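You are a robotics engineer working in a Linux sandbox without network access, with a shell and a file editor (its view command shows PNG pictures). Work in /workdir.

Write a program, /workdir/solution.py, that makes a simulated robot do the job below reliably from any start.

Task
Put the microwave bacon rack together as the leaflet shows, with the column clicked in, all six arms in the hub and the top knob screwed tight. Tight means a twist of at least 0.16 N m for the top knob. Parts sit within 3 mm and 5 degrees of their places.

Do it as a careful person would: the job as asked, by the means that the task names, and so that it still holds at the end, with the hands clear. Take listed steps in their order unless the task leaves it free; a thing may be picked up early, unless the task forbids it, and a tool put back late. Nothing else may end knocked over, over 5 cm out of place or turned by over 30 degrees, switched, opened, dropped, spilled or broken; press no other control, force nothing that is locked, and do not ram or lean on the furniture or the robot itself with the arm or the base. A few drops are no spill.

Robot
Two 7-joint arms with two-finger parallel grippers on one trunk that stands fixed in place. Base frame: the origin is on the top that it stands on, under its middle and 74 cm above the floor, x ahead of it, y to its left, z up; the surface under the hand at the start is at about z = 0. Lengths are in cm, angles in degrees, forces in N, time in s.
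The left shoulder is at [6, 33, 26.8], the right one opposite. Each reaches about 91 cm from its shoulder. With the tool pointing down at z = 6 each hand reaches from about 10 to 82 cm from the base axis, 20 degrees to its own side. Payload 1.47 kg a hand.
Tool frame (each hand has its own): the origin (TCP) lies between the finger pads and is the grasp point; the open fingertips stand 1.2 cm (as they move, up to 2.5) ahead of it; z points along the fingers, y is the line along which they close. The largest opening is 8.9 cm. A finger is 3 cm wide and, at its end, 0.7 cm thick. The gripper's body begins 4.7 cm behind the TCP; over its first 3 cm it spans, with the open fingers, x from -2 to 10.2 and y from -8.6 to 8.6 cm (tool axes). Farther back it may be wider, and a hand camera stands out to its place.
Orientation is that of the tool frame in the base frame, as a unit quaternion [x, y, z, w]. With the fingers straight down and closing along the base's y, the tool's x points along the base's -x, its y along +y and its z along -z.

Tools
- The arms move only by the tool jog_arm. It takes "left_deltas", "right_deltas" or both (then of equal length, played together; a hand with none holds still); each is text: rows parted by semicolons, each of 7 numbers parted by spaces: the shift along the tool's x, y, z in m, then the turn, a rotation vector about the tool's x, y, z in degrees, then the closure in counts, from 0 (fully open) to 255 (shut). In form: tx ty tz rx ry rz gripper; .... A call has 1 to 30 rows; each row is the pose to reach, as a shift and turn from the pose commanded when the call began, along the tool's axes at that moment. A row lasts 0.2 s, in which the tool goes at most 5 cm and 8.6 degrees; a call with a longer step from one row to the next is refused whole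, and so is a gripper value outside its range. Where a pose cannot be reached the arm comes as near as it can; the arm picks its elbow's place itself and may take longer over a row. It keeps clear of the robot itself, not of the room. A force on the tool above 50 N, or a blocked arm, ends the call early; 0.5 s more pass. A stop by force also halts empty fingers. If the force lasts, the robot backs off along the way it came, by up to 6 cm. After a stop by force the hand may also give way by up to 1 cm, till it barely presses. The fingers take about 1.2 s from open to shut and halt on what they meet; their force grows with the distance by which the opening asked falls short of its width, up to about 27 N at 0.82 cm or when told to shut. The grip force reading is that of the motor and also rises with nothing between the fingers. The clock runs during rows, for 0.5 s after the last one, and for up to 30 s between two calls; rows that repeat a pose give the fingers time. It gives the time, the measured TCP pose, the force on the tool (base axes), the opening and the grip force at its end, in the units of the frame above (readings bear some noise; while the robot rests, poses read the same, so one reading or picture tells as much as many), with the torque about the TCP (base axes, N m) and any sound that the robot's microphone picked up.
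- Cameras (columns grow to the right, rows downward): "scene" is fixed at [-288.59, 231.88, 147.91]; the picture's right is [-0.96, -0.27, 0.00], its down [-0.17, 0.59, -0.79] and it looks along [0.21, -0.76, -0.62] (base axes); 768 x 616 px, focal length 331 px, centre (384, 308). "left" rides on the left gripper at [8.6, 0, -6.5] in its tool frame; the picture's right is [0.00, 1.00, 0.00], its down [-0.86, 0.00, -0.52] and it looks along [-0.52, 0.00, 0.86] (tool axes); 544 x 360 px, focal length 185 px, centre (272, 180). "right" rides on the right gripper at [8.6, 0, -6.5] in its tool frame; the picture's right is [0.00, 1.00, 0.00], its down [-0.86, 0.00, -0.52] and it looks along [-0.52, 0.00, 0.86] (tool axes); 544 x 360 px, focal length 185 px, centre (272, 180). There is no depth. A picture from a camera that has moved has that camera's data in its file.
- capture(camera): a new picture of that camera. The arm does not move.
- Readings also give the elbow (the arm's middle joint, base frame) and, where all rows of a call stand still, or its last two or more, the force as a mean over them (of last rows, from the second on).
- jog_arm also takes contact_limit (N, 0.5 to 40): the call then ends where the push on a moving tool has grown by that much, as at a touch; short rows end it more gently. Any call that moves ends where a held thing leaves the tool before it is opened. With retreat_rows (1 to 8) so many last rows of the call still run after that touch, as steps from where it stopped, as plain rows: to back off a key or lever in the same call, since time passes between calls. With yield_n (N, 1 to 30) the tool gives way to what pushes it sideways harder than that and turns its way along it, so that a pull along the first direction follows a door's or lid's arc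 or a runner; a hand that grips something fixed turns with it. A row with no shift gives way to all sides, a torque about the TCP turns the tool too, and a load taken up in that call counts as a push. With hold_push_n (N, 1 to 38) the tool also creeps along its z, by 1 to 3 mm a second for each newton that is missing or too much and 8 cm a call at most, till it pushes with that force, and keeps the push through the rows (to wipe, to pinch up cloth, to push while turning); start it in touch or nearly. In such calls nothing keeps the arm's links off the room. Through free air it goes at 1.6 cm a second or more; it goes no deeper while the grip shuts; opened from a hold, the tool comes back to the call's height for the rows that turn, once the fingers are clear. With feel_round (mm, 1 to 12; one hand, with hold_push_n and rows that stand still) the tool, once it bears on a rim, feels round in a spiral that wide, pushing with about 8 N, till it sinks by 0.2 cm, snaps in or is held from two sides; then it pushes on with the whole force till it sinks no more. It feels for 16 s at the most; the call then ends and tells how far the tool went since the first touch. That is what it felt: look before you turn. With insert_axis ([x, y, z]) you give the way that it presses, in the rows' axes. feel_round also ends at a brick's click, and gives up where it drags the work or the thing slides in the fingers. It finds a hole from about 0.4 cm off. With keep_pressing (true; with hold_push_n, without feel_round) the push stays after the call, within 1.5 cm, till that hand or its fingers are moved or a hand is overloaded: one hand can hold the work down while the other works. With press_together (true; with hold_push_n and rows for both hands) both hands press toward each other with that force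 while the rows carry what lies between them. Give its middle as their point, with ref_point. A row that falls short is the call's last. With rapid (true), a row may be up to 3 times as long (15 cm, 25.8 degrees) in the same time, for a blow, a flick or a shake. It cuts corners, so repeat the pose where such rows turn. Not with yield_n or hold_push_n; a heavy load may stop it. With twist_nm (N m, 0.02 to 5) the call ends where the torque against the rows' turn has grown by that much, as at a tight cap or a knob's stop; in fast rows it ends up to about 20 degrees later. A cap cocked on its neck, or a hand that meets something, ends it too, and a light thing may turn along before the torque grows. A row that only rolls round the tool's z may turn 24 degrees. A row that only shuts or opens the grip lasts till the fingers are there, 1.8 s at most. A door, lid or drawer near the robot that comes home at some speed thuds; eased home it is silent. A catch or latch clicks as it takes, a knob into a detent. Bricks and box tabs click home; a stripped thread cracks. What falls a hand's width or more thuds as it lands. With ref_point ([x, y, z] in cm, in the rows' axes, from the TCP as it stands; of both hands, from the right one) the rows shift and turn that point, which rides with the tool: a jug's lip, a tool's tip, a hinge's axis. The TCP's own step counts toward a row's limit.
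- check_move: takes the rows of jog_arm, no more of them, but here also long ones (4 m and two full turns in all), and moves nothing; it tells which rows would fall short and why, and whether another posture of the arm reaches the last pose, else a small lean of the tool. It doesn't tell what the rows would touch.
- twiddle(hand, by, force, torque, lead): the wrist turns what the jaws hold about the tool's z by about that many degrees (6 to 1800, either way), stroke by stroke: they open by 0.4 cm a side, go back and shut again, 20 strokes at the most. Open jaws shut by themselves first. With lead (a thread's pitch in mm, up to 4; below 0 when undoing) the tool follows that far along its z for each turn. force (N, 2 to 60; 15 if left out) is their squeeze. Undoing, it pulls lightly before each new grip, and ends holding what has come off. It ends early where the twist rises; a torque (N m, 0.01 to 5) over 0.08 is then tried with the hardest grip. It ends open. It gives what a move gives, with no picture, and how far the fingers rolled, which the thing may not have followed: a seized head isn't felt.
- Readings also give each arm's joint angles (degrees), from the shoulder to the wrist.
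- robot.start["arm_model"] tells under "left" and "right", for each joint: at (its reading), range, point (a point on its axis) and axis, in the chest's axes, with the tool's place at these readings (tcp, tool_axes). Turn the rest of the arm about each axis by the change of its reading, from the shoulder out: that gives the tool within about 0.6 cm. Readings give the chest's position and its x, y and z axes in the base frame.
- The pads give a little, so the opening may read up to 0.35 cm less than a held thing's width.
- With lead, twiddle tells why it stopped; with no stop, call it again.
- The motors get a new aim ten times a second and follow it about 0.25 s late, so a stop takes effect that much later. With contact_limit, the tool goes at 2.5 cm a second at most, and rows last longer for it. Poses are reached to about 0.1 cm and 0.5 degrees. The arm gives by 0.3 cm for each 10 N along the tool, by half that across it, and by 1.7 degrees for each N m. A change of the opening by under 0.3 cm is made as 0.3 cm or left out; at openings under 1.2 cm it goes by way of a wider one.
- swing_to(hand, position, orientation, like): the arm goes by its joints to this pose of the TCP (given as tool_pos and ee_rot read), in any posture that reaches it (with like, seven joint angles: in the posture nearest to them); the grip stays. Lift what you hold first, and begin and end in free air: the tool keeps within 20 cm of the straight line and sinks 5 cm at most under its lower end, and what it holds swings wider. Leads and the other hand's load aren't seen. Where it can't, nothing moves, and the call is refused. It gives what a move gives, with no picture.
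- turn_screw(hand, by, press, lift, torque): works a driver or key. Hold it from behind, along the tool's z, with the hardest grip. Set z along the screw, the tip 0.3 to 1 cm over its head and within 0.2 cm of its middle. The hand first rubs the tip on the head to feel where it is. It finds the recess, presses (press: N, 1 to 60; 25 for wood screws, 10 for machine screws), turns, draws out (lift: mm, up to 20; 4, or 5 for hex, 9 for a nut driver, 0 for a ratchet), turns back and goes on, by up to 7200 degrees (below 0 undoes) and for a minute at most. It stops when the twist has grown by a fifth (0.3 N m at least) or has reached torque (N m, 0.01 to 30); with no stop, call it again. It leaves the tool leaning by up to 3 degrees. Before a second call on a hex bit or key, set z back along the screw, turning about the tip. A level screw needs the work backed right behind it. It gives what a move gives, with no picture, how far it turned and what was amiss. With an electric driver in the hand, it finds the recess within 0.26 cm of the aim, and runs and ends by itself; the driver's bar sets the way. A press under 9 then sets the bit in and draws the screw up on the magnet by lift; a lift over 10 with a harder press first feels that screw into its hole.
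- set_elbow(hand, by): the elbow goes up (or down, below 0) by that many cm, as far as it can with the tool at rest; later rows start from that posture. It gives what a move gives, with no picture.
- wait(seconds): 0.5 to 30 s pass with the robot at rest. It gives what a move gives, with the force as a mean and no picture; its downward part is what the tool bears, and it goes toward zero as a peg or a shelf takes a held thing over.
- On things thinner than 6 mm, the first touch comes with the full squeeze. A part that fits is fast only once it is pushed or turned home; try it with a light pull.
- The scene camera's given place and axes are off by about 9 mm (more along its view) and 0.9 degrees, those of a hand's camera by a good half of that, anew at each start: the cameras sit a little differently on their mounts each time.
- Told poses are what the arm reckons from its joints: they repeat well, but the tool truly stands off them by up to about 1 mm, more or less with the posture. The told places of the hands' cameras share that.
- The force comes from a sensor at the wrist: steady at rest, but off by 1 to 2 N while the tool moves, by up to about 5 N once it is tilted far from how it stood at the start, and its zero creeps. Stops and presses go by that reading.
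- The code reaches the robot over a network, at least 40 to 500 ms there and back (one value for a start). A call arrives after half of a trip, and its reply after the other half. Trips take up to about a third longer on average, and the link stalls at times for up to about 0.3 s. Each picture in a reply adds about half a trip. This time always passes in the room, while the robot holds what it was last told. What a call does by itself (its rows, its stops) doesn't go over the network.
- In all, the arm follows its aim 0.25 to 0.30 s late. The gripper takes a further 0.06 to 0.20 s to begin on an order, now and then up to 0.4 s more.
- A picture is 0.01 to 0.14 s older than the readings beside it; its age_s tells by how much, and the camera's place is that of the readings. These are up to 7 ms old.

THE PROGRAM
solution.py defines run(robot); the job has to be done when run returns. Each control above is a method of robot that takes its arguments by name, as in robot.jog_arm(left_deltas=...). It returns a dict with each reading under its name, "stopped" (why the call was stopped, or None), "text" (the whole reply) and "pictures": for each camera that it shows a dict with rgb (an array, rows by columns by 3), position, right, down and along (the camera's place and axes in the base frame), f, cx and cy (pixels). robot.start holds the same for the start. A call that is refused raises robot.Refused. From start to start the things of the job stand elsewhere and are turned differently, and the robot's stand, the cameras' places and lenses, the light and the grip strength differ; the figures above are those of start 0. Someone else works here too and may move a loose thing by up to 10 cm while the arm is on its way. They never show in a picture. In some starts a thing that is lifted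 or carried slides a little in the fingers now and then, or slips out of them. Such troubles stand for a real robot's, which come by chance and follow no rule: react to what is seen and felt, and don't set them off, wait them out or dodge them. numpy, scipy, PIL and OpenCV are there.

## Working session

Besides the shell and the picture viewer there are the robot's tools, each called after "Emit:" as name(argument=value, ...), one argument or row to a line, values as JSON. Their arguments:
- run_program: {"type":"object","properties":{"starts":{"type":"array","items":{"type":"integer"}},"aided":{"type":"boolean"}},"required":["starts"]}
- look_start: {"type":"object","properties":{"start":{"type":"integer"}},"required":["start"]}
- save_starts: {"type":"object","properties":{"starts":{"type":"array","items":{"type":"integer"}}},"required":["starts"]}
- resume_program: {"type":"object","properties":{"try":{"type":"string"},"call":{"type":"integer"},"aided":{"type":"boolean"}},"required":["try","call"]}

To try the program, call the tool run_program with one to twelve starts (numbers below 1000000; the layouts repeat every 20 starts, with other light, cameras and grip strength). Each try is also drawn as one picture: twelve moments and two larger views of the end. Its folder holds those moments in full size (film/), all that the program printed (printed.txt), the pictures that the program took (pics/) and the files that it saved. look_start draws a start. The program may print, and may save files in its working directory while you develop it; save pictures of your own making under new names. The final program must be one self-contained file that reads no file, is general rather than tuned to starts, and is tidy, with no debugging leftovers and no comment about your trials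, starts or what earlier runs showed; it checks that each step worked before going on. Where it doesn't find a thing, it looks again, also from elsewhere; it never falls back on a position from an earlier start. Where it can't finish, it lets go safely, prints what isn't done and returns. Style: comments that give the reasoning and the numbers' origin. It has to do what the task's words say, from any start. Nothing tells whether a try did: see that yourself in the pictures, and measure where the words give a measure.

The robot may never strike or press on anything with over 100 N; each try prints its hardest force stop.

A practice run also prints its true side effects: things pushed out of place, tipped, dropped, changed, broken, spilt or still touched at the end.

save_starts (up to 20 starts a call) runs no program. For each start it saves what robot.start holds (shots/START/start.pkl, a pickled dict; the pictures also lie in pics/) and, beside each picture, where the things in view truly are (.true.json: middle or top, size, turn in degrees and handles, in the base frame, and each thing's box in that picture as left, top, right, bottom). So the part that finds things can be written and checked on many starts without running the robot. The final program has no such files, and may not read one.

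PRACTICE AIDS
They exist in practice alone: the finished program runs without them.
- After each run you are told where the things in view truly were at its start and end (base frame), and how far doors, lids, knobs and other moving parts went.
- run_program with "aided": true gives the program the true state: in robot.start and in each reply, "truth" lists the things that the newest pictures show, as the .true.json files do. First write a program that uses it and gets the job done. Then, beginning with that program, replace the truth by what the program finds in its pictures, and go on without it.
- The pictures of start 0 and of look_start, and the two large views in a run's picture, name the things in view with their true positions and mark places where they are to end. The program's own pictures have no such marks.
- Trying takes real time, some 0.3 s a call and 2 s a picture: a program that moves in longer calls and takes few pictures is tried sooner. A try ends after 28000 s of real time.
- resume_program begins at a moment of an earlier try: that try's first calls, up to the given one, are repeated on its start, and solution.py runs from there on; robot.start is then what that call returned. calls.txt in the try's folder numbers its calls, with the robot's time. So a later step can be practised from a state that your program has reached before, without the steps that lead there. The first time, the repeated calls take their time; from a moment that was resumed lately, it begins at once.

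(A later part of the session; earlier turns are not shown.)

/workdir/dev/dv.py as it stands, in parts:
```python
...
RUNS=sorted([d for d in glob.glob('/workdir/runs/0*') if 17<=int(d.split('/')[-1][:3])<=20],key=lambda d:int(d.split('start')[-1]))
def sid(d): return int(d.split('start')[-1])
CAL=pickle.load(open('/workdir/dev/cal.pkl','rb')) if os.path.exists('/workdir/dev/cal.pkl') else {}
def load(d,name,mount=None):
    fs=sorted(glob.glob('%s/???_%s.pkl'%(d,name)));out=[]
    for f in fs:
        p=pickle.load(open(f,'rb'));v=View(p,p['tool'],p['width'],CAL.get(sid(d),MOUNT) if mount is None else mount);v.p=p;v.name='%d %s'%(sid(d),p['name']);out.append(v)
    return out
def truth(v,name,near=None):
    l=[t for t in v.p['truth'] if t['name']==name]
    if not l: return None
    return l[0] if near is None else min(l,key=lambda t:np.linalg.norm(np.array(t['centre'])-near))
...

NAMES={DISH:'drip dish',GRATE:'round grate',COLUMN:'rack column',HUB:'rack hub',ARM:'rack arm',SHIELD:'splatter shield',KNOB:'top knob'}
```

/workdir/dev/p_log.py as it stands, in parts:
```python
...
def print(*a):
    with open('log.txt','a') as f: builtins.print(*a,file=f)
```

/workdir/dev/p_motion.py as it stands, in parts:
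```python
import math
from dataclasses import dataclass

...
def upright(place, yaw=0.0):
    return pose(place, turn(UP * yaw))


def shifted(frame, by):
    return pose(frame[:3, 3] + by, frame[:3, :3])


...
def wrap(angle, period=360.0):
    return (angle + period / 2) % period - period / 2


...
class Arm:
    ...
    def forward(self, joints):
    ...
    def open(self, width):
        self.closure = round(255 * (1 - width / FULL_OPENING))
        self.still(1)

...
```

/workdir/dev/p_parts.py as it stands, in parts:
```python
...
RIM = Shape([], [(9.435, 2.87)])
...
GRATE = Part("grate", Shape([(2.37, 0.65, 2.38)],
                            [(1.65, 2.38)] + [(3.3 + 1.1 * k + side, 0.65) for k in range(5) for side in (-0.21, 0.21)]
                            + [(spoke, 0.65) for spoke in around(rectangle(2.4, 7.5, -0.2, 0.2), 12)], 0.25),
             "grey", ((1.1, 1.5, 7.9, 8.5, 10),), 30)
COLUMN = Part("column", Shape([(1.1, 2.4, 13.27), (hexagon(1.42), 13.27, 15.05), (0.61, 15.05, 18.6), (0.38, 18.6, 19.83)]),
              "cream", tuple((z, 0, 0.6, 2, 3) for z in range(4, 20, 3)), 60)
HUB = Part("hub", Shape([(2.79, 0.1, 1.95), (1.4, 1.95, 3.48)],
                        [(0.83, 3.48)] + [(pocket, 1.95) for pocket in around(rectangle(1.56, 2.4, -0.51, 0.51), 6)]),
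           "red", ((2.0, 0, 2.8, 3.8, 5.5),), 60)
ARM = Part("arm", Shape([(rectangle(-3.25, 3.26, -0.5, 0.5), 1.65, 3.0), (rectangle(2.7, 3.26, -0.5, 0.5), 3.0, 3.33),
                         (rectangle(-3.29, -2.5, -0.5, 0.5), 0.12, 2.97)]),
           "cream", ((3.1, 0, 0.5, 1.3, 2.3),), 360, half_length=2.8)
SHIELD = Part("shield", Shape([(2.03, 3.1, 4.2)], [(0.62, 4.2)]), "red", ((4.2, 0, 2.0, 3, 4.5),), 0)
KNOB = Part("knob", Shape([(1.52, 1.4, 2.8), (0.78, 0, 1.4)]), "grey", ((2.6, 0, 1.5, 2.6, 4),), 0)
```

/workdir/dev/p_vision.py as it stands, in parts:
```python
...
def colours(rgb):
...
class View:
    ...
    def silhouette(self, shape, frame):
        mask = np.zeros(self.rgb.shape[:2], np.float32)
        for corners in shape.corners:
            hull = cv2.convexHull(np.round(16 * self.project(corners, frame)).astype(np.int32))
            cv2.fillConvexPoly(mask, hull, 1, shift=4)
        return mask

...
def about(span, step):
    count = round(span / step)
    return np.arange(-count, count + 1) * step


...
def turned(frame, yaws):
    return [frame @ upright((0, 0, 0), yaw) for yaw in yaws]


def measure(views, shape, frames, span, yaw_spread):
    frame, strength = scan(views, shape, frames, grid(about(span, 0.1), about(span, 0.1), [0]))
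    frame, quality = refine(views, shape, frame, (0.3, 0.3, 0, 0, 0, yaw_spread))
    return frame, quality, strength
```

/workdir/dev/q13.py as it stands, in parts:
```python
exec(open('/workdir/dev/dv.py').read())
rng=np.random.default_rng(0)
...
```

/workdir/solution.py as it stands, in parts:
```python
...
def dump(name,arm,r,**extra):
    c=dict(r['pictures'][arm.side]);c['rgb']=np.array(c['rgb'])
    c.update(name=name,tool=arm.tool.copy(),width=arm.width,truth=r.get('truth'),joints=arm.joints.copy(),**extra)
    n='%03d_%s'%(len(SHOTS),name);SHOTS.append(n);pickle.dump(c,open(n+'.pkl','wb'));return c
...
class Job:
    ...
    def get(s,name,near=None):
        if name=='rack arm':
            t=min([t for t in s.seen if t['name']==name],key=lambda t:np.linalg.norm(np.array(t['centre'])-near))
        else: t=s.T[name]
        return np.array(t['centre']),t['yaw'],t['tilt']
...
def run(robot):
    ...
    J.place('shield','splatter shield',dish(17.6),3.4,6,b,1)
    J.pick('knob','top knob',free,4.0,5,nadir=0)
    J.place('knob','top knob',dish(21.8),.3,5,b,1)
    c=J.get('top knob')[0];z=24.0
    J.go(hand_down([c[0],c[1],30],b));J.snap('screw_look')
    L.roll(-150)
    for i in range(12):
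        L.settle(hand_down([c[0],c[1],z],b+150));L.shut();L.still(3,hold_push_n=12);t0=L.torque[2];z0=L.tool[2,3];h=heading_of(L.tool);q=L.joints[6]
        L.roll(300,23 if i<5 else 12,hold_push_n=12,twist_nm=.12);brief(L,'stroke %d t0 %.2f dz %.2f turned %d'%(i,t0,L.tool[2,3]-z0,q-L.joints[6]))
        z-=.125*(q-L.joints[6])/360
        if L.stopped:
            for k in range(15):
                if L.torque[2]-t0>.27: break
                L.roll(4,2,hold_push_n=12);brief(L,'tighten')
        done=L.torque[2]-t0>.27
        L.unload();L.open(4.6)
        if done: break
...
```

```bash
cd /workdir; cat > dev/q14.py <<'E'
exec(open('/workdir/dev/dv.py').read())
for d in RUNS:
    out=[]
    for k in (0,3,1,4,2,5):
        v=load(d,'arm%d_done'%k)[0];out.append(wrap(truth(v,'rack hub')['yaw']-truth(v,'drip dish')['yaw'],60))
    h=truth(v,'rack hub');D=truth(v,'drip dish');c=truth(v,'rack column');A=[t for t in v.p['truth'] if t['name']=='rack arm' and t['centre'][2]>10];D0=truth(load(d,'cal2')[0],'drip dish')
    print(sid(d),'hub',np.array(out).astype(int),'col',wrap(c['yaw']-D['yaw'],60),'dishmove',(np.array(D['centre'])-D0['centre'])[:2],D['yaw']-D0['yaw'],'arms',[int(wrap(t['yaw']-h['yaw'],60)) for t in A],'r',np.array([np.linalg.norm(np.subtract(t['centre'],h['centre'])[:2]) for t in A]).round(1),'z',[t['centre'][2] for t in A],[t['tilt'] for t in A])
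E
python dev/q14.py; grep -h -c feel runs/020*/log.txt | tr '\n' ' '; grep -h "arm.* down" runs/020_start1[01]/log.txt | cut -c1-120 | head -24
```

```text
0 hub [1 1 1 1 1 1] col 0.0 dishmove [0. 0.] 0.0 arms [0, 0, 0, 0, 0, 0] r [4.9 5.  4.9 4.9 5.  4.9] z [16.0, 16.0, 16.0, 16.0, 16.0, 16.0] [3, 3, 3, 3, 3, 3]
2 hub [1 1 1 1 1 1] col 0.0 dishmove [0. 0.] 0.0 arms [0, 0, 0, 0, 0, 0] r [4.9 4.9 4.9 4.9 5.  4.9] z [16.0, 16.0, 16.0, 16.0, 16.0, 16.0] [3, 3, 3, 3, 3, 3]
3 hub [ 0 -1  0  3  2  2] col 0.0 dishmove [0. 0.] 0.0 arms [0, 0, 0, 0, 0, 0] r [4.9 4.9 5.  5.  5.  4.9] z [16.0, 16.0, 16.0, 16.0, 16.0, 16.0] [3, 3, 3, 3, 3, 3]
4 hub [ 1  0 -1 -1 -2 -2] col 0.0 dishmove [0. 0.] 0.0 arms [0, 0, 0, 0, 0, 0] r [5.  5.  5.  4.9 5.  4.9] z [16.0, 16.0, 16.0, 16.0, 16.0, 16.0] [3, 3, 3, 3, 3, 3]
5 hub [0 1 0 0 0 0] col 0.0 dishmove [0. 0.] 0.0 arms [0, 0, 0, 0, 0, 0] r [5.  4.9 4.9 4.9 4.9 5. ] z [16.0, 16.0, 16.0, 16.0, 16.0, 16.0] [3, 3, 3, 3, 3, 3]
6 hub [0 0 1 0 0 0] col 0.0 dishmove [0. 0.] 0.0 arms [0, 0, 0, 0, 0, 0] r [4.9 5.  4.9 5.  5.  4.9] z [16.0, 16.0, 16.0, 16.0, 16.0, 16.0] [3, 3, 3, 3, 3, 3]
7 hub [ 0  0  0 -2 -1 -2] col 0.0 dishmove [0. 0.] 0.0 arms [0, 0, 0, 0, 0, 0] r [4.9 5.  4.9 4.9 5.  4.9] z [16.0, 16.0, 16.0, 16.0, 16.0, 16.0] [3, 3, 3, 3, 3, 3]
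8 hub [ 1  0 -1 -1 -3 -2] col 0.0 dishmove [0. 0.] 0.0 arms [0, 0, 0, 0, 0, 0] r [4.9 4.9 4.9 4.9 4.9 4.9] z [16.0, 16.0, 16.0, 16.0, 16.0, 16.0] [3, 3, 3, 3, 3, 3]
9 hub [-1  0 -2 -3 -4 -3] col 0.0 dishmove [ 0.  -0.1] -1.0 arms [0, 0, 0, 0, 0, 0] r [4.8 5.  4.9 5.  5.  4.9] z [16.0, 16.0, 16.0, 16.0, 16.0, 16.0] [3, 3, 3, 3, 3, 3]
10 hub [ 0 -1 -2 -2 -2 -2] col 0.0 dishmove [0. 0.] 0.0 arms [0, 0, 0, 0, 0, 0] r [5.  4.9 4.9 5.  5.  5. ] z [16.0, 16.0, 16.0, 16.0, 16.0, 16.0] [3, 3, 3, 3, 3, 3]
11 hub [ 0 -1 -1 -2 -1 -1] col 0.0 dishmove [0. 0.] 0.0 arms [0, 0, 0, 0, 0, 0] r [5.  4.9 5.  4.9 4.9 4.9] z [16.0, 16.0, 16.0, 16.0, 16.0, 16.0] [3, 3, 3, 3, 3, 3]
12 hub [-1 -1  0  0  0  1] col 0.0 dishmove [0. 0.] 0.0 arms [0, 0, 0, 0, 0, 0] r [5.  5.  4.9 5.  4.9 4.9] z [16.0, 16.0, 16.0, 16.0, 16.0, 16.0] [3, 3, 3, 3, 3, 3]
13 hub [ 0 -1 -1 -2 -2 -2] col 0.0 dishmove [0. 0.] 0.0 arms [0, 0, 0, 0, 0, 0] r [4.9 4.9 4.9 4.9 4.9 4.9] z [16.0, 16.0, 16.0, 16.0, 16.0, 16.0] [3, 3, 3, 3, 3, 3]
14 hub [-2 -2 -1 -4 -3 -5] col 0.0 dishmove [0. 0.] 0.0 arms [0, 0, 0, 0, 0, 0] r [5.  5.  4.9 4.9 4.9 4.9] z [16.0, 16.0, 16.0, 16.0, 16.0, 16.0] [3, 3, 3, 3, 3, 3]
15 hub [1 1 1 1 0 0] col 0.0 dishmove [0. 0.] 0.0 arms [0, 0, 0, 0, 0, 0] r [4.9 4.9 4.9 4.9 4.9 4.9] z [16.0, 16.0, 16.0, 16.0, 16.0, 16.0] [3, 3, 3, 3, 3, 3]
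16 hub [ 0  0  0 -2 -3 -2] col 0.0 dishmove [0. 0.] 0.0 arms [0, 0, 0, 0, 0, 0] r [4.9 5.  4.9 4.9 5.  5. ] z [16.0, 16.0, 16.0, 16.0, 16.0, 16.0] [3, 3, 3, 3, 3, 3]
17 hub [ 0  0  0 -1 -1 -1] col 0.0 dishmove [0. 0.] 0.0 arms [0, 0, 0, 0, 0, 0] r [4.9 4.9 4.9 4.9 5.  5. ] z [16.0, 16.0, 16.0, 16.0, 16.0, 16.0] [3, 3, 3, 3, 3, 3]
18 hub [ 2 -1 -1 -2 -2 -2] col 0.0 dishmove [0. 0.] 0.0 arms [0, 0, 0, 0, 0, 0] r [5.  5.  4.9 4.9 5.  4.9] z [16.0, 16.0, 16.0, 16.0, 16.0, 16.0] [3, 3, 3, 3, 3, 3]
19 hub [1 1 2 2 3 3] col 0.0 dishmove [0. 0.] 0.0 arms [0, 0, 0, 0, 0, 0] r [5.  4.9 4.9 4.9 5.  4.9] z [16.0, 16.0, 16.0, 16.0, 16.0, 16.0] [3, 3, 3, 3, 3, 3]
0 0 0 0 0 1 0 0 0     arm0 down -0.07 [21.58 18.41 18.79] psi -127.5 F [0.  0.7 0.5] Tz 0.01 w 1.0 q [ 45 -54  -1 165  -1  71  97] ['clock
    arm3 down -0.07 [25.76 23.85 18.76] psi 51.4 F [-0.5  0.4  0.5] Tz 0.01 w 1.0 q [  25  -54   -1  165    0   69 -104]
    arm1 down 1.57 [24.82 17.79 20.4 ] psi -69.1 F [-0.7  0.1  0.9] Tz 0.01 w 1.0 q [ 35 -47   3 159   3  69 147] ['cloc
    arm1 down 1.33 [24.81 17.95 20.16] psi -69.1 F [-0.5  1.9 -0.7] Tz -0.02 w 1.0 q [ 35 -47   3 159   3  69 147] ['clo
    arm1 down 1.06 [24.8  17.93 19.89] psi -69.2 F [-0.2  1.5 -0.3] Tz -0.01 w 1.0 q [ 35 -47   4 160   3  68 147] ['clo
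    arm1 down 0.17 [24.8  17.98 19.  ] psi -69.2 F [ 0.   1.6 -0.5] Tz -0.01 w 1.0 q [ 34 -48   4 161   3  66 146] ['clo
    arm4 down 0.01 [22.46 24.46 18.85] psi 109.7 F [-0.7  0.   0.7] Tz 0.0 w 1.0 q [ 28 -64   0 168   0  76 -43] ['clock
    arm2 down -0.18 [27.07 20.54 18.84] psi -10.0 F [0.2 0.1 0.6] Tz 0.0 w 1.0 q [  34  -46   -2  161   -2   65 -157] ['
    arm5 down 0.00 [20.3  21.83 18.89] psi 170.1 F [-0.2 -0.1  0.9] Tz -0.02 w 1.0 q [ 37 -66   1 168   0  77  28] ['clo
    arm0 down -0.09 [20.31 17.49 18.74] psi -164.0 F [0.1 0.3 0.7] Tz 0.01 w 1.0 q [ 45 -56   2 165   2  71  61] ['clock
    arm3 down -0.09 [26.99 19.4  18.78] psi 15.6 F [-0.1  0.2  0.6] Tz -0.02 w 1.0 q [  35  -45   -2  160   -1   64 -130
    arm1 down -0.13 [22.7  15.08 18.76] psi -105.0 F [0.1 0.5 1. ] Tz -0.02 w 1.0 q [ 44 -46   3 161   2  65 120] ['cloc
    arm4 down -0.09 [24.59 21.93 18.77] psi 75.0 F [ 0.2 -0.1  0.7] Tz -0.02 w 1.0 q [ 31 -54  -1 165   0  70 -74] ['clo
    arm2 down -0.13 [26.09 16.03 18.71] psi -45.5 F [0.1 0.  0.7] Tz -0.02 w 1.0 q [  7 -47  30 157  24  67 153] ['clock
    arm5 down -0.03 [21.16 21.   18.77] psi 134.5 F [0.  0.4 0.9] Tz -0.01 w 1.0 q [ 38 -62   0 168   0  74  -7] ['clock
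```

```bash
cd /workdir; cat > dev/q15.py <<'E'
exec(open('/workdir/dev/dv.py').read())
rng=np.random.default_rng(0)
def cover(v,part,f):
    m=v.silhouette(part.shape,f)*v.clear;return (m*v.colours[part.colour]).sum()/(m.sum()+1)
def pc(a): return np.percentile(a,[0,10,50,90,100]).round(2).tolist()
for part in [GRATE,COLUMN,HUB,ARM,SHIELD,KNOB]:
  for kind in('over','hover'):
    G=[];B=[]
    for d in RUNS:
        tag='arm4' if part is ARM else part.name;v=load(d,tag+'_'+kind)[0];h0=load(d,tag+'_held0')[0];t=truth(v,NAMES[part],h0.tool[:3,3]-1.4*h0.tool[:3,0]);F=upright([*t['centre'][:2],.45],t['yaw'])
        for r in(0,1.3,2.5):
            a=rng.uniform(0,7);f,q,e=measure([v],part.shape,turned(shifted(F,r*np.array([np.cos(a),np.sin(a),0])),about(3,1.5) if part.period else [0]),.6,3*(part.period>0))
            (G if np.linalg.norm((f-F)[:2,3])<.3 else B).append([q,cover(v,part,f)])
    G=np.array(G);B=np.array(B);print(part.name,kind,'q',pc(G[:,0])[:3],pc(B[:,0])[2:],'cover',pc(G[:,1])[:3],pc(B[:,1])[2:])
for tag in('grate_carry','grate_held1','column_carry','hub_held1','arm5_carry','arm5_held1','shield_carry','shield_held1','knob_carry','knob_held1'):
    G=[];B=[]
    for d in RUNS:
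        v=load(d,tag)[0];t=truth(load(d,'cal2')[0],'drip dish');F=upright([*t['centre'][:2],0])
        for r in(0,1.3,2.5):
            a=rng.uniform(0,7);f,q,e=measure([v],RIM,[shifted(F,r*np.array([np.cos(a),np.sin(a),0]))],.6,0)
            (G if np.linalg.norm((f-F)[:2,3])<.3 else B).append(q)
    print(tag,len(G),pc(G)[:3],pc(B)[2:])
class Rb: start=pickle.load(open('shots/3/start.pkl','rb'))
A=Arm(Rb,'left');dips=[]
for d in RUNS[-8:]:
    for tag in ['grate','column','hub','shield','knob']+['arm%d'%k for k in range(6)]:
        a=pickle.load(open(glob.glob(d+'/*_%s_over.pkl'%tag)[0],'rb'));b=pickle.load(open(glob.glob(d+'/*_%s_carry.pkl'%tag)[0],'rb'))
        z=[A.forward(a['joints']+(b['joints']-a['joints'])*s)[0][2,3] for s in np.linspace(0,1,21)];dips.append(min(z)-min(z[0],z[-1]))
print('dip',pc(dips))
E
export OMP_NUM_THREADS=1 OPENBLAS_NUM_THREADS=1; time python dev/q15.py
```

```text
grate over q [0.68, 0.8, 0.89] [0.4, 0.49, 0.56] cover [0.53, 0.55, 0.61] [0.62, 0.69, 0.75]
grate hover q [0.73, 0.76, 0.82] [0.29, 0.34, 0.39] cover [0.43, 0.51, 0.57] [0.56, 0.66, 0.77]
column over q [0.64, 0.72, 0.85] [0.3, 0.68, 0.79] cover [0.7, 0.73, 0.8] [0.22, 0.76, 0.77]
column hover q [0.65, 0.79, 0.86] [0.27, 0.67, 0.77] cover [0.56, 0.74, 0.77] [0.14, 0.76, 0.82]
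hub over q [0.4, 0.74, 0.85] [0.32, 0.42, 0.46] cover [0.85, 0.85, 0.87] [0.6, 0.85, 0.9]
hub hover q [0.38, 0.72, 0.86] [0.2, 0.29, 0.32] cover [0.91, 0.92, 0.93] [0.63, 0.85, 0.89]
arm over q [0.83, 0.91, 0.95] [0.62, 0.89, 0.92] cover [0.56, 0.57, 0.69] [0.08, 0.69, 0.8]
arm hover q [0.83, 0.9, 0.96] [0.56, 0.78, 0.87] cover [0.8, 0.82, 0.85] [0.08, 0.81, 0.87]
shield over q [0.32, 0.87, 0.95] [0.17, 0.36, 0.39] cover [0.84, 0.85, 0.86] [0.27, 0.5, 0.52]
shield hover q [0.25, 0.9, 0.96] [0.15, 0.28, 0.32] cover [0.93, 0.94, 0.95] [0.57, 0.85, 0.86]
knob over q [0.67, 0.75, 0.8] [0.31, 0.54, 0.62] cover [0.59, 0.66, 0.72] [0.21, 0.72, 0.78]
knob hover q [0.45, 0.48, 0.66] [0.21, 0.32, 0.44] cover [0.49, 0.6, 0.68] [0.33, 0.62, 0.81]
grate_carry 25 [0.37, 0.55, 0.6] [0.25, 0.31, 0.34]
grate_held1 19 [0.49, 0.56, 0.66] [0.27, 0.39, 0.78]
column_carry 26 [0.74, 0.83, 0.9] [0.33, 0.4, 0.44]
hub_held1 25 [0.68, 0.77, 0.85] [0.31, 0.37, 0.42]
arm5_carry 25 [0.44, 0.79, 0.84] [0.32, 0.39, 0.48]
arm5_held1 20 [0.5, 0.63, 0.67] [0.29, 0.39, 0.44]
shield_carry 20 [0.4, 0.46, 0.61] [0.25, 0.33, 0.39]
shield_held1 21 [0.37, 0.4, 0.55] [0.23, 0.29, 0.36]
knob_carry 24 [0.35, 0.47, 0.57] [0.24, 0.33, 0.43]
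knob_held1 23 [0.36, 0.43, 0.54] [0.24, 0.31, 0.41]
dip [-0.94, 0.0, 0.0, 0.0, 0.0]
real	1m0.940s
user	1m0.249s
sys	0m0.651s
```

```bash
cd /workdir; grep -h -E "stroke|tighten|press|ease|column down" runs/020_start12/log.txt | sed 's/q \[[^]]*\]//' | cut -c1-260 | head -24; grep -h -o "'[a-z ]*: [^0-9][^']*'" runs/0{17,18,19,20}*/log.txt | sed 's/[0-9.]\+/N/g' | sort | uniq -c | sort -rn | head
```

```text
    column down 0.10 [23.79 18.87 16.8 ] psi 131.3 F [0.3 0.9 0.2] Tz 0.0 w 1.4  ['clock: 97.8', "stopped in row 15 (left hand): the force on the tool changed by as much as was asked; the commanded pose now lies on the row's line, as far along as the tool got"
    press [23.95 18.78 16.55] psi 131.5 F [-4.3  5.7 21.5] Tz 0.0 w 1.4  ['clock: 100.0', 'heard: snap']
    ease [23.93 18.79 16.55] psi 131.5 F [1.6 1.3 6.6] Tz 0.0 w 1.4  ['clock: 101.1']
    stroke 0 t0 -0.01 dz -0.10 turned 244 [23.86 18.84 23.86] psi -8.1 F [-3.8  0.6 11.7] Tz 0.03 w 3.16  ['clock: 406.2']
    stroke 1 t0 0.01 dz -0.14 turned 242 [23.8  18.87 23.76] psi -8.3 F [-4.   0.7 11.7] Tz 0.03 w 3.21  ['clock: 424.8']
    stroke 2 t0 0.02 dz -0.12 turned 242 [23.83 18.83 23.66] psi -8.4 F [-0.3  1.3 10.8] Tz 0.03 w 3.16  ['clock: 442.7']
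    stroke 3 t0 0.00 dz -0.14 turned 242 [23.85 18.83 23.66] psi -8.4 F [-4.3  1.3 12. ] Tz 0.02 w 3.12  ['clock: 460.8']
    stroke 4 t0 -0.01 dz -0.09 turned 242 [23.79 18.85 23.63] psi -8.1 F [-3.3  0.6 11.4] Tz 0.02 w 3.21  ['clock: 478.6']
    stroke 5 t0 0.03 dz -0.15 turned 242 [23.84 18.82 23.34] psi -8.4 F [-1.2  1.1 13. ] Tz 0.01 w 3.16  ['clock: 498.4']
    stroke 6 t0 0.00 dz -0.12 turned 241 [23.8  18.86 23.39] psi -8.6 F [-3.6  0.4 11.7] Tz 0.02 w 3.12  ['clock: 519.1']
    stroke 7 t0 0.01 dz -0.02 turned 53 [23.99 18.92 23.37] psi -135.7 F [ 1.3  0.8 -0.2] Tz -0.07 w 3.21  ['clock: 533.2', 'stopped in row 7 (left hand): the torque grew by the amount asked; the commanded pose is now the measured one']
    tighten [24.05 18.93 23.37] psi -139.3 F [-5.2  5.6 16.1] Tz 0.12 w 3.21  ['clock: 534.3']
    tighten [24.02 18.91 23.37] psi -143.2 F [-0.1  4.2 11.5] Tz 0.17 w 3.21  ['clock: 535.4']
    tighten [24.03 18.9  23.36] psi -147.1 F [-0.7  3.7 11.6] Tz 0.2 w 3.21  ['clock: 536.5']
    tighten [24.06 18.91 23.36] psi -150.9 F [-2.8  1.9 11.7] Tz 0.24 w 3.21  ['clock: 537.5']
    tighten [24.04 18.89 23.32] psi -155.5 F [-0.5  2.9 10.4] Tz 0.08 w 3.16  ['clock: 538.6']
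    tighten [24.04 18.88 23.23] psi -159.1 F [ 0.1  0.5 10.3] Tz 0.22 w 3.16  ['clock: 539.7']
    tighten [24.03 18.85 23.2 ] psi -162.8 F [ 0.1  1.3 11.1] Tz 0.31 w 3.12  ['clock: 540.7']
      9 'heard: snap'
      1 'the left tool went since the first touch: [N, N, -N]'grep: runs/017*/log.txt: No such file or directory
grep: runs/018*/log.txt: No such file or directory
grep: runs/019*/log.txt: No such file or directory
```

```bash
cd /workdir; cat > dev/f_head.py <<'E'
"""Puts the microwave bacon rack together with the left hand and its camera.

The leaflet's order is: grate, column (clicked in), hub, six arms, shield, top knob (screwed tight).
Each part is found by its colour and then measured by fitting its outline to the picture's edges.
Just before a part goes in, one picture shows both it and its seat; that takes out the arm's own
error (1 to 2 mm between postures) and any slide in the fingers.

Lengths are in cm, angles in degrees, forces in N. A frame is a 4 x 4 matrix.
"""
import math
from dataclasses import dataclass

import cv2
import numpy as np
from scipy.spatial.transform import Rotation


class Trouble(Exception):
    """A step did not work; the text says what was seen or felt."""


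class Lost(Trouble):
    """A part is not where it was meant to be, so it has to be looked for."""


# ---------------------------------------------------------------- frames

UP = np.array([0.0, 0.0, 1.0])
inverse = np.linalg.inv


def turn(vector):
    """Rotation matrix of a rotation vector."""
    return cv2.Rodrigues(np.radians(np.asarray(vector, float)))[0]


def turn_vector(matrix):
    return Rotation.from_matrix(matrix).as_rotvec(degrees=True)


def pose(place=(0, 0, 0), rotation=np.eye(3)):
    frame = np.eye(4)
    frame[:3, :3], frame[:3, 3] = rotation, place
    return frame


def upright(yaw=0.0, place=(0, 0, 0)):
    return pose(place, turn(UP * yaw))


def nudge(change, pivot=(0, 0, 0)):
    """A shift (first three numbers) and a turn about the pivot (last three)."""
    return pose(np.add(pivot, change[:3]), turn(change[3:])) @ inverse(pose(pivot))


def shifted(frame, by):
    return pose(frame[:3, 3] + by, frame[:3, :3])


def at_height(frame, z):
    return shifted(frame, UP * (z - frame[2, 3]))


def turned(frame, yaws):
    return [frame @ upright(yaw) for yaw in yaws]


def apply(frame, points):
    return np.asarray(points) @ frame[:3, :3].T + frame[:3, 3]


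def apart(one, other):
    """Level distance between two frames."""
    return np.linalg.norm((one - other)[:2, 3])


def yaw_of(frame):
    return math.degrees(math.atan2(frame[1, 0] - frame[0, 1], frame[0, 0] + frame[1, 1]))


def wrap(angle, period=360.0):
    return (angle + period / 2) % period - period / 2


def hand_down(place, heading, pitch=0.0):
    """Fingers down, leaning forward by the pitch; the camera, behind them, looks along the heading."""
    return pose(place, turn(UP * heading) @ turn([0, -pitch, 0]) @ np.diag([-1.0, 1.0, -1.0]))


def heading_of(tool):
    return math.degrees(math.atan2(-tool[0, 1], tool[1, 1]))


def grid(*ranges):
    return np.stack(np.meshgrid(*ranges, indexing="ij"), -1)


def about(span, step):
    count = round(span / step)
    return np.arange(-count, count + 1) * step


# ---------------------------------------------------------------- outlines

def polygon(radius, corners, start=0.0):
    angles = np.radians(start + np.arange(corners) * 360 / corners)
    return radius * np.c_[np.cos(angles), np.sin(angles)]


def rectangle(x0, x1, y0, y1):
    return np.array([[x0, y0], [x1, y0], [x1, y1], [x0, y1]], float)


def hexagon(across_flats):
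    """One flat faces along x."""
    return polygon(across_flats / math.sqrt(3), 6, 30)


def around(outline, count):
    return [outline @ turn(UP * 360 * k / count)[:2, :2].T for k in range(count)]


class Shape:
    """Upright prisms (outline, bottom, top) and level marks (outline, height), as points on their edges.

    An outline is a convex polygon, counterclockwise, or the radius of a circle about the axis.
    """

    def __init__(self, prisms, marks=(), spacing=0.15):
        self.spacing = spacing
        self.points, self.tangents, self.rounds, self.solids, self.corners = [], [], [], [], []
        for outline, bottom, top in prisms:
            self.add_loop(outline, bottom)
            self.add_loop(outline, top)
            heights = bottom + self.steps(top - bottom) * (top - bottom)
            if np.ndim(outline):
                self.points += [[*corner, z] for corner in outline for z in heights]
                self.tangents += [UP] * (len(outline) * len(heights))
            else:
                self.rounds += [(outline, z) for z in heights]
                outline = polygon(outline, 32)
            self.corners.append([[*corner, z] for corner in outline for z in (bottom, top)])
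            sides = (np.roll(outline, -1, 0) - outline)[:, ::-1] * [1, -1]
            sides /= np.linalg.norm(sides, axis=1)[:, None]
            self.solids.append((np.r_[np.c_[sides, np.zeros(len(sides))], [UP, -UP]],
                                np.r_[(sides * outline).sum(1), top, -bottom]))
        for outline, z in marks:
            self.add_loop(outline, z)
        self.rounds = np.reshape(self.rounds, (-1, 2))

    def steps(self, length):
        count = max(1, round(length / self.spacing))
        return (np.arange(count) + 1) / (count + 1)

    def add_loop(self, outline, z):
        if np.ndim(outline):
            for start, end in zip(outline, np.roll(outline, -1, 0)):
                length = np.linalg.norm(end - start)
                for part in self.steps(length):
                    self.points.append([*(start + (end - start) * part), z])
                    self.tangents.append([*(end - start) / length, 0])
        else:
            for x, y in polygon(1, min(120, round(2 * math.pi * outline / self.spacing))):
                self.points.append([outline * x, outline * y, z])
                self.tangents.append([-y, x, 0])

    def hides(self, points, eye, margin):
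        """Which points have a prism, grown by the margin, between them and the eye."""
        hidden = np.zeros(len(points), bool)
        for normals, offsets in self.solids:
            slope = (eye - points) @ normals.T + 1e-9
            crossing = (offsets + margin - points @ normals.T) / slope
            hidden |= np.where(slope < 0, crossing, 0).max(1) < np.where(slope > 0, crossing, 1).min(1)
        return hidden

    def edges(self, eye):
        """Points and tangents of all edges, with the two lines at which a round wall turns from the eye."""
        radius, z = np.r_[self.rounds, self.rounds].T
        aside = np.arccos(np.minimum(radius / np.linalg.norm(eye[:2]), 1)) * np.repeat([1, -1], len(self.rounds))
        angles = math.atan2(eye[1], eye[0]) + aside
        return (np.r_[self.points, np.c_[radius * np.cos(angles), radius * np.sin(angles), z]],
                np.r_[self.tangents, np.tile(UP, (len(z), 1))])


class Group:
    """Shapes that move as one, each with its frame in the group."""

    def __init__(self, members):
        self.members = [(shape, frame, inverse(frame)) for shape, frame in members]

    def hides(self, points, eye, margin):
        return np.any([shape.hides(apply(back, points), apply(back, eye), margin)
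                       for shape, _, back in self.members], 0)

    def edges(self, eye):
        points, tangents = [], []
        for shape, frame, back in self.members:
            own_points, own_tangents = shape.edges(apply(back, eye))
            points.append(apply(frame, own_points))
            tangents.append(own_tangents @ frame[:3, :3].T)
        return np.vstack(points), np.vstack(tangents)


# ---------------------------------------------------------------- the kit

TRAY = 0.45    # height of a tray's floor
PINCH = 1.9    # the pads hold a part this far ahead of the TCP; their tips reach 0.65 farther


@dataclass(frozen=True, eq=False)
class Part:
    """A part's frame lies in the middle of its foot. The sizes are the kit's, measured with the hand camera."""
    name: str
    shape: Shape
    colour: str
    bands: tuple             # (height over the table, radii between which it shows, radii between which it doesn't)
    period: float            # it looks the same after this turn; 0 for a round part
    rest: float = TRAY       # height of its foot as it waits
    half_length: float = 0   # for a long part the radii count from a line this far to each side
    pinch: tuple = ()        # where the pads take it
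    width: float = 0         # the opening read with the part in the fingers
    opening: float = 0       # as wide as its neighbours allow
    seat: tuple = (0, 0, 0)  # its place in the rack
    lead: float = 0          # this far over the seat it first meets the rack
    meets: tuple = ()        # the parts whose outlines show where the seat is


RIM = Shape([], [(9.435, 2.87)])
SOCKET = Shape([], [(hexagon(1.4), 3.07)], 0.1)
DISH = Part("dish", Group([(RIM, pose()), (SOCKET, pose())]), "red", ((2.6, 8.2, 9.2, 10.5, 12),), 60, rest=0)
GRATE = Part(
    "grate",
    Shape([(2.37, 0.65, 2.38)],
          [(1.65, 2.38)] + [(3.3 + 1.1 * ring + side, 0.65) for ring in range(5) for side in (-0.21, 0.21)]
          + [(spoke, 0.65) for spoke in around(rectangle(2.4, 7.5, -0.2, 0.2), 12)], 0.25),
    "grey", ((1.1, 1.5, 7.9, 8.5, 10),), 30,
    pinch=(0, 0, 1.5), width=4.6, opening=6.5, seat=(0, 0, 0.8), lead=2.3, meets=("dish",))
COLUMN = Part(
    "column",
    Shape([(1.1, 2.4, 13.27), (hexagon(1.42), 13.27, 15.05), (0.61, 15.05, 18.6), (0.38, 18.6, 19.83)]),
    "cream", tuple((z, 0, 0.6, 2, 3) for z in range(4, 20, 3)), 60,
    pinch=(0, 0, 13.95), width=1.4, opening=3.2, seat=(0, 0, 0.88), lead=2.2, meets=("dish",))
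HUB = Part(
    "hub",
    Shape([(2.79, 0.1, 1.95), (1.4, 1.95, 3.48)],
          [(0.83, 3.48)] + [(pocket, 1.95) for pocket in around(rectangle(1.56, 2.4, -0.51, 0.51), 6)]),
    "red", ((2.0, 0, 2.8, 3.8, 5.5),), 60,
    pinch=(0, 0, 2.85), width=2.75, opening=4.5, seat=(0, 0, 14.05), lead=6.8, meets=("dish", "column"))
ARM = Part(
    "arm",
    Shape([(rectangle(-3.25, 3.26, -0.5, 0.5), 1.65, 3.0),    # bar
           (rectangle(2.7, 3.26, -0.5, 0.5), 3.0, 3.33),      # lip
           (rectangle(-3.29, -2.5, -0.5, 0.5), 0.12, 2.97)]),  # peg
    "cream", ((3.1, 0, 0.5, 1.3, 2.3),), 360, half_length=2.8,
    pinch=(-1.4, 0, 2.5), width=1.0, opening=2.4, seat=(4.88, 0, 14.43), lead=1.7, meets=("hub", "arm"))
SHIELD = Part(
    "shield", Shape([(2.03, 3.1, 4.2)], [(0.62, 4.2)]),  # its red boss; the dome is clear
    "red", ((4.2, 0, 2.0, 3, 4.5),), 0,
    pinch=(0, 0, 3.55), width=4.0, opening=6.0, seat=(0, 0, 15.5), lead=3.4, meets=("dish", "column", "hub", "arm"))
KNOB = Part(
    "knob", Shape([(1.52, 1.4, 2.8), (0.78, 0, 1.4)]),
    "grey", ((2.6, 0, 1.5, 2.6, 4),), 0,
    pinch=(0, 0, 1.65), width=3.15, opening=5.0, seat=(0, 0, 20.4), lead=0.35, meets=("shield",))

# What crosses an arm's middle line: the dark lines at its five ribs and over its peg, and its ends' edges.
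ARM_LINES = np.array([(-1.27 + 0.8 * rib, 0, 3) for rib in range(5)] + [(-3.29, 0, 1.6)])
ARM_ENDS = np.array([(-3.29, 0, 0.12), (-3.29, 0, 3), (2.7, 0, 3), (2.7, 0, 3.33), (3.26, 0, 3.33)])
DROOP = nudge([0.03, 0, -0.02, 0, 3, 0], (-2.9, 0, 0.8))  # the play of its peg lets a seated arm hang by 3 degrees
THREAD = 0.7   # the knob sinks this far from the thread's tip to the shield ...
LEAD = 0.125   # ... by this much in each turn


E
cat > dev/f_vision.py <<'E'
# ---------------------------------------------------------------- seeing

MOUNT = pose([8.6, 0, -6.5], turn([0, -31.2, 0]) @ turn([0, 0, 90]))  # the hand camera, as the robot's data give it
TINTS = {"wood": (0.21, 0.37), "tray": (-0.19, 0.22), "cream": (0.08, 0.19), "grey": (0, 0.04), "dome": (-0.04, 0.22)}
CELL = 0.25
TABLE = grid(np.arange(4, 62, CELL), np.arange(-48, 76, CELL))  # what the left hand can reach


def colours(rgb):
    """For each colour, how surely (0 to 1) each pixel has it.

    A tint is log red/green and log green/blue, which shadows leave alone. The table's wood and
    the trays' green show the camera's cast. Red lies far from all the others.
    """
    red, green, blue = np.moveaxis(np.log(rgb + 5), 2, 0)
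    tint = np.dstack([red - green, green - blue])
    casts = [(tint - TINTS[name])[np.linalg.norm(tint - TINTS[name], axis=2) < 0.14] for name in ("wood", "tray")]
    tint -= np.mean([np.median(cast, 0) for cast in casts if len(cast) > 3000] or [0], 0)
    reds = np.clip((tint[..., 0] - 0.35) / 0.25, 0, 1)
    nearness = np.array([(((tint - known) ** 2).sum(2) + 1e-3) ** -3 for known in TINTS.values()], np.float32)
    return dict(zip(TINTS, nearness / nearness.sum(0) * (1 - reds)), red=reds)


def fingers(width):
    """Boxes round the fingers and their links; the tips draw back as the hand opens."""
    tip = np.interp(width, [2.6, 4.7, 6.8, 8.9], [2.57, 2.37, 1.97, 1.27])
    return Shape([(rectangle(-1.5, 1.5, *sorted([side * width / 2, side * (width / 2 + thick)])), tip - back, tip - front)
                  for side in (1, -1) for thick, back, front in ((0.9, 2, 0), (1.8, 4, 1), (6, 12, 3.5))], spacing=9)


def sample(image, pixels, kind=cv2.INTER_LINEAR):
    return cv2.remap(image, pixels.astype(np.float32), None, kind)


class View:
    """A picture of the hand camera, with the things known to stand in the way (shape, frame)."""

    def __init__(self, picture, tool, width, mount):
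        self.tool, self.camera = tool, tool @ mount
        self.focal, self.centre = picture["f"], np.array([picture["cx"], picture["cy"]]) - 0.5
        self.rgb = cv2.GaussianBlur(np.asarray(picture["rgb"], np.float32), (0, 0), 0.6)
        across, down = (cv2.Sobel(self.rgb, -1, k, 1 - k, scale=1 / 8) for k in (1, 0))
        self.slopes = np.dstack([(across * across).sum(2), (across * down).sum(2), (down * down).sum(2)])
        self.colours = colours(self.rgb)
        self.blockers = [(fingers(width), tool)]
        self.clear = 1 - self.silhouette(*self.blockers[0])
        self.clear[-25:] = 0  # the gripper's body

    def project(self, points, frame=np.eye(4)):
        seen = apply(inverse(self.camera) @ frame, points)
        return seen[..., :2] / np.maximum(seen[..., 2:], 0.1) * self.focal + self.centre

    def silhouette(self, shape, frame):
        mask = np.zeros(self.rgb.shape[:2], np.float32)
        for corners in shape.corners:
            hull = cv2.convexHull(np.round(16 * self.project(corners, frame)).astype(np.int32))
            cv2.fillConvexPoly(mask, hull, 1, shift=4)
        return mask

    def paint(self, part, frame):
        """Pixels of the part's colour within its outline, and all pixels there."""
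        mask = self.silhouette(part.shape, frame) * self.clear
        colour = self.colours[part.colour] + (part.colour == "cream") * self.colours["dome"]  # a tray tints cream
        return np.array([(mask * colour).sum(), mask.sum()])

    def edges(self, shape, frame):
        """The shape's edge points that are in sight, their pixels and the edges' normals there."""
        eye = apply(inverse(frame), self.camera[:3, 3])
        points, tangents = shape.edges(eye)
        pixels = self.project(points, frame)
        seen = (np.abs(pixels - self.centre) < self.centre - 4).all(1) & ~shape.hides(points, eye, -0.02)
        for blocker, place in self.blockers:
            back = inverse(place) @ frame
            seen &= ~blocker.hides(apply(back, points), apply(back, eye), 0.08)
        along = self.project(points + 0.01 * tangents, frame) - pixels
        along /= np.linalg.norm(along, axis=1)[:, None] + 1e-12
        return points[seen], pixels[seen], along[seen] @ [[0, -1], [1, 0]]

    def match(self, shape, frame, reach):
        """For each edge point, the picture's edge within reach (pixels) and a weight for its contrast."""
        points, pixels, normals = self.edges(shape, frame)
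        if not len(points):
            return points, pixels, normals, np.zeros(0)
        image = self.rgb if reach <= 2 else 100 * np.dstack([self.colours["red"]] * 3)  # far off, only red is telling
        offsets = np.arange(-reach - 1, reach + 1.1, 0.5)
        line = pixels[:, None] + normals[:, None] * offsets[:, None]
        beside = normals[:, None] @ [[0, 0.8], [-0.8, 0]]
        profile = sum(sample(image, line + k * beside, cv2.INTER_CUBIC) for k in (-1, 0, 1)) / 3
        slope = np.linalg.norm(profile[:, 2:] - profile[:, :-2], axis=2)
        before, here, after, offsets = slope[:, :-2], slope[:, 1:-1], slope[:, 2:], offsets[2:-2]
        merit = ((here > before) & (here >= after)) * np.sqrt(here) * np.exp(-0.5 * (offsets / reach) ** 2)
        best = np.arange(len(points)), merit.argmax(1)
        bend = np.minimum(before - 2 * here + after, -1e-6)  # a parabola through three samples gives the peak
        found = offsets[best[1]] + 0.25 * np.clip((before - after) / bend, -1, 1)[best]
        weight = (merit[best] > 0) * np.clip((here[best] - 2) / 10, 0, 1)  # grain makes about 2 grey levels a pixel
        return points, pixels + normals * found[:, None], normals, weight


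def spot(views, part, count):
    """The places on the table that best show the part's colour, with none of it around: (frame, score to 1)."""
    offsets = grid(about(12.5, CELL), about(12.5, CELL))
    yaws = np.arange(0, 180, 7.5) if part.half_length else [0]
    scores = np.zeros((len(yaws), *TABLE.shape[:2]))
    for z, *radii in part.bands:
        seen = coloured = 0
        for view in views:
            pixels = view.project(np.dstack([TABLE, np.full(TABLE.shape[:2], z)]))
            clear = sample(view.clear, pixels)
            seen, coloured = seen + clear, coloured + clear * sample(view.colours[part.colour], pixels)
        for score, yaw in zip(scores, yaws):
            along, beside = np.moveaxis(offsets @ turn(UP * yaw)[:2, :2], 2, 0)
            distance = np.hypot(np.maximum(np.abs(along) - part.half_length, 0), beside)
            for sign, near, far in ((1, *radii[:2]), (-1, *radii[2:])):
                band = ((distance >= near) & (distance <= far)).astype(np.float32)
                band /= band.sum()
                unseen = 0.1 * (sign < 0)  # what is out of sight speaks against the place
                share = (cv2.filter2D(coloured, -1, band) + unseen) / (cv2.filter2D(seen, -1, band) + 0.1)
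                score += sign * share / len(part.bands)
    best, spots = scores.max(0), []
    for _ in range(count):
        row, column = np.unravel_index(best.argmax(), best.shape)
        yaw = yaws[scores[:, row, column].argmax()]
        spots.append((upright(yaw, [*TABLE[row, column], part.rest]), best[row, column]))
        best[np.linalg.norm(TABLE - TABLE[row, column], axis=2) < 3] = -1
    return spots


def scan(views, shape, frames, shifts):
    """Of all frames with all shifts, the one whose outline lies on the most edges."""
    shifts = np.reshape(shifts, (-1, 3))
    scores = np.zeros((len(frames), len(shifts)))
    for score, frame in zip(scores, frames):
        count = 20
        for view in views:
            points, _, normals = view.edges(shape, frame)
            if len(points):
                every = 1 + len(points) * len(shifts) // 500000
                points, (x, y) = points[::every], normals[::every].T
                xx, xy, yy = np.moveaxis(sample(view.slopes, view.project(points + shifts[:, None], frame)), 2, 0)
                across = xx * x * x + 2 * xy * x * y + yy * y * y
                edge = np.sqrt(np.abs(across)) - np.sqrt(np.abs(xx + yy - across))
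                score += (edge / (np.abs(edge) + 8)).sum(1)  # levels off, so that glare can't outvote an outline
                count += len(points)
        score /= count
    frame, shift = np.unravel_index(scores.argmax(), scores.shape)
    return frames[frame] @ pose(shifts[shift])


def adjust(sights, spread, start=None, reaches=(2, 1.5, 1.2, 1.2)):
    """Robust least squares: the values for which sights(values), each (view, shape, frame), fit the edges.

    The spread tells how far from zero each value may plausibly be (0: it is fixed). Also gives,
    for each sight, its fit: the share of its outline that lies on a clear edge.
    """
    spread = np.array(spread, float)
    free = np.flatnonzero(spread)
    values = np.zeros(len(spread)) if start is None else np.array(start, float)
    for reach in reaches:
        matches = [view.match(shape, frame, reach) for view, shape, frame in sights(values)]
        weight = np.concatenate([match[3] for match in matches])

        def misses(trial):
            return np.concatenate([((view.project(points, frame) - pixels) * normals).sum(1) for
                                   (view, _, frame), (points, pixels, normals, _) in zip(sights(trial), matches)])
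        miss = misses(values)
        slopes = np.array([misses(values + 0.01 * np.eye(len(values))[k]) - miss for k in free]).T / 0.01
        step = np.zeros(len(free))
        for _ in range(5):
            trust = weight / (1 + ((miss + slopes @ step) / (0.35 * reach)) ** 2)
            step = -np.linalg.solve(slopes.T * trust @ slopes + np.diag(spread[free] ** -2),
                                    slopes.T * trust @ miss + values[free] / spread[free] ** 2)
        values[free] += step
    agree = np.split(weight * (np.abs(miss + slopes @ step) < 0.7), np.cumsum([len(match[0]) for match in matches])[:-1])
    return values, [points.sum() / max(len(points), 20) for points in agree]


def refine(views, shape, frame, spread, pivot=(0, 0, 0), start=None):
    change, fits = adjust(lambda values: [(view, shape, frame @ nudge(values, pivot)) for view in views], spread, start)
    return frame @ nudge(change, pivot), max(fits)


def measure(views, shape, guess, span, yaws=(0,)):
    """The frame and fit of a thing that stands within the span of the guess, turned by one of the yaws."""
    if span > 0.8:
        guess, span = scan(views, shape, [guess], grid(about(span, 0.15), about(span, 0.15), [0])), 0.3
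    frame = scan(views, shape, turned(guess, yaws), grid(about(span, 0.1), about(span, 0.1), [0]))
    return refine(views, shape, frame, (0.3, 0.3, 0, 0, 0, 3 * (len(yaws) > 1)))


def all_yaws(part):
    """The turns to try for a part; an arm's direction is already known from its colour."""
    return about(8, 1) if part is ARM else about(part.period / 2, 1)


def facing(views, guess):
    """An arm seen from above is alike at both ends; the right way round its outline also takes in the peg."""
    ways = [measure(views, ARM.shape, frame, 0.7, about(6, 3)) for frame in turned(guess, (0, 180))]
    return max(ways, key=lambda way: sum(view.paint(ARM, way[0]) @ [1, -0.5] for view in views))


def find(views, part, count=1):
    """The frames of up to so many such parts, the surest first."""
    found = []
    for frame, score in spot(views, part, count + 2):
        if score > 0.3:
            frame, fit = facing(views, frame) if part is ARM else measure(views, part.shape, frame, 0.8, all_yaws(part)[::3])
            found.append((score * fit, frame))
    frames = []
    for merit, frame in sorted(found, key=lambda entry: -entry[0]):
        if merit > 0.3 and all(apart(frame, other) > 3 for other in frames):
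            frames.append(frame)
    return frames[:count]


def in_hand(view, part, grip):
    """The held part's frame in the tool's. From the grip it can slide down and turn between the pads."""
    base, slides = view.tool @ grip, np.arange(-0.3, 1.5, 0.02)
    if part is ARM:
        return inverse(view.tool) @ sagged_arm(view, base, slides)
    yaws = about(12, 1) if part in (GRATE, HUB) else [0]
    change = inverse(base) @ scan([view], part.shape, turned(base, yaws), grid([0], [0], -slides))
    spread = 0.03, 0.05, 1, 0.3, 0.5, 5 * (len(yaws) > 1)
    frame, _ = refine([view], part.shape, base, spread, part.pinch, [0, 0, change[2, 3], 0, 0, yaw_of(change)])
    return inverse(view.tool) @ frame


def sagged_arm(view, base, slides):
    """The fingers hide an arm's sides, so its slide and tilt are read from what crosses its middle line."""
    tone = np.log(view.rgb + 10)  # it is dark between the fingers: contrast counts, not brightness
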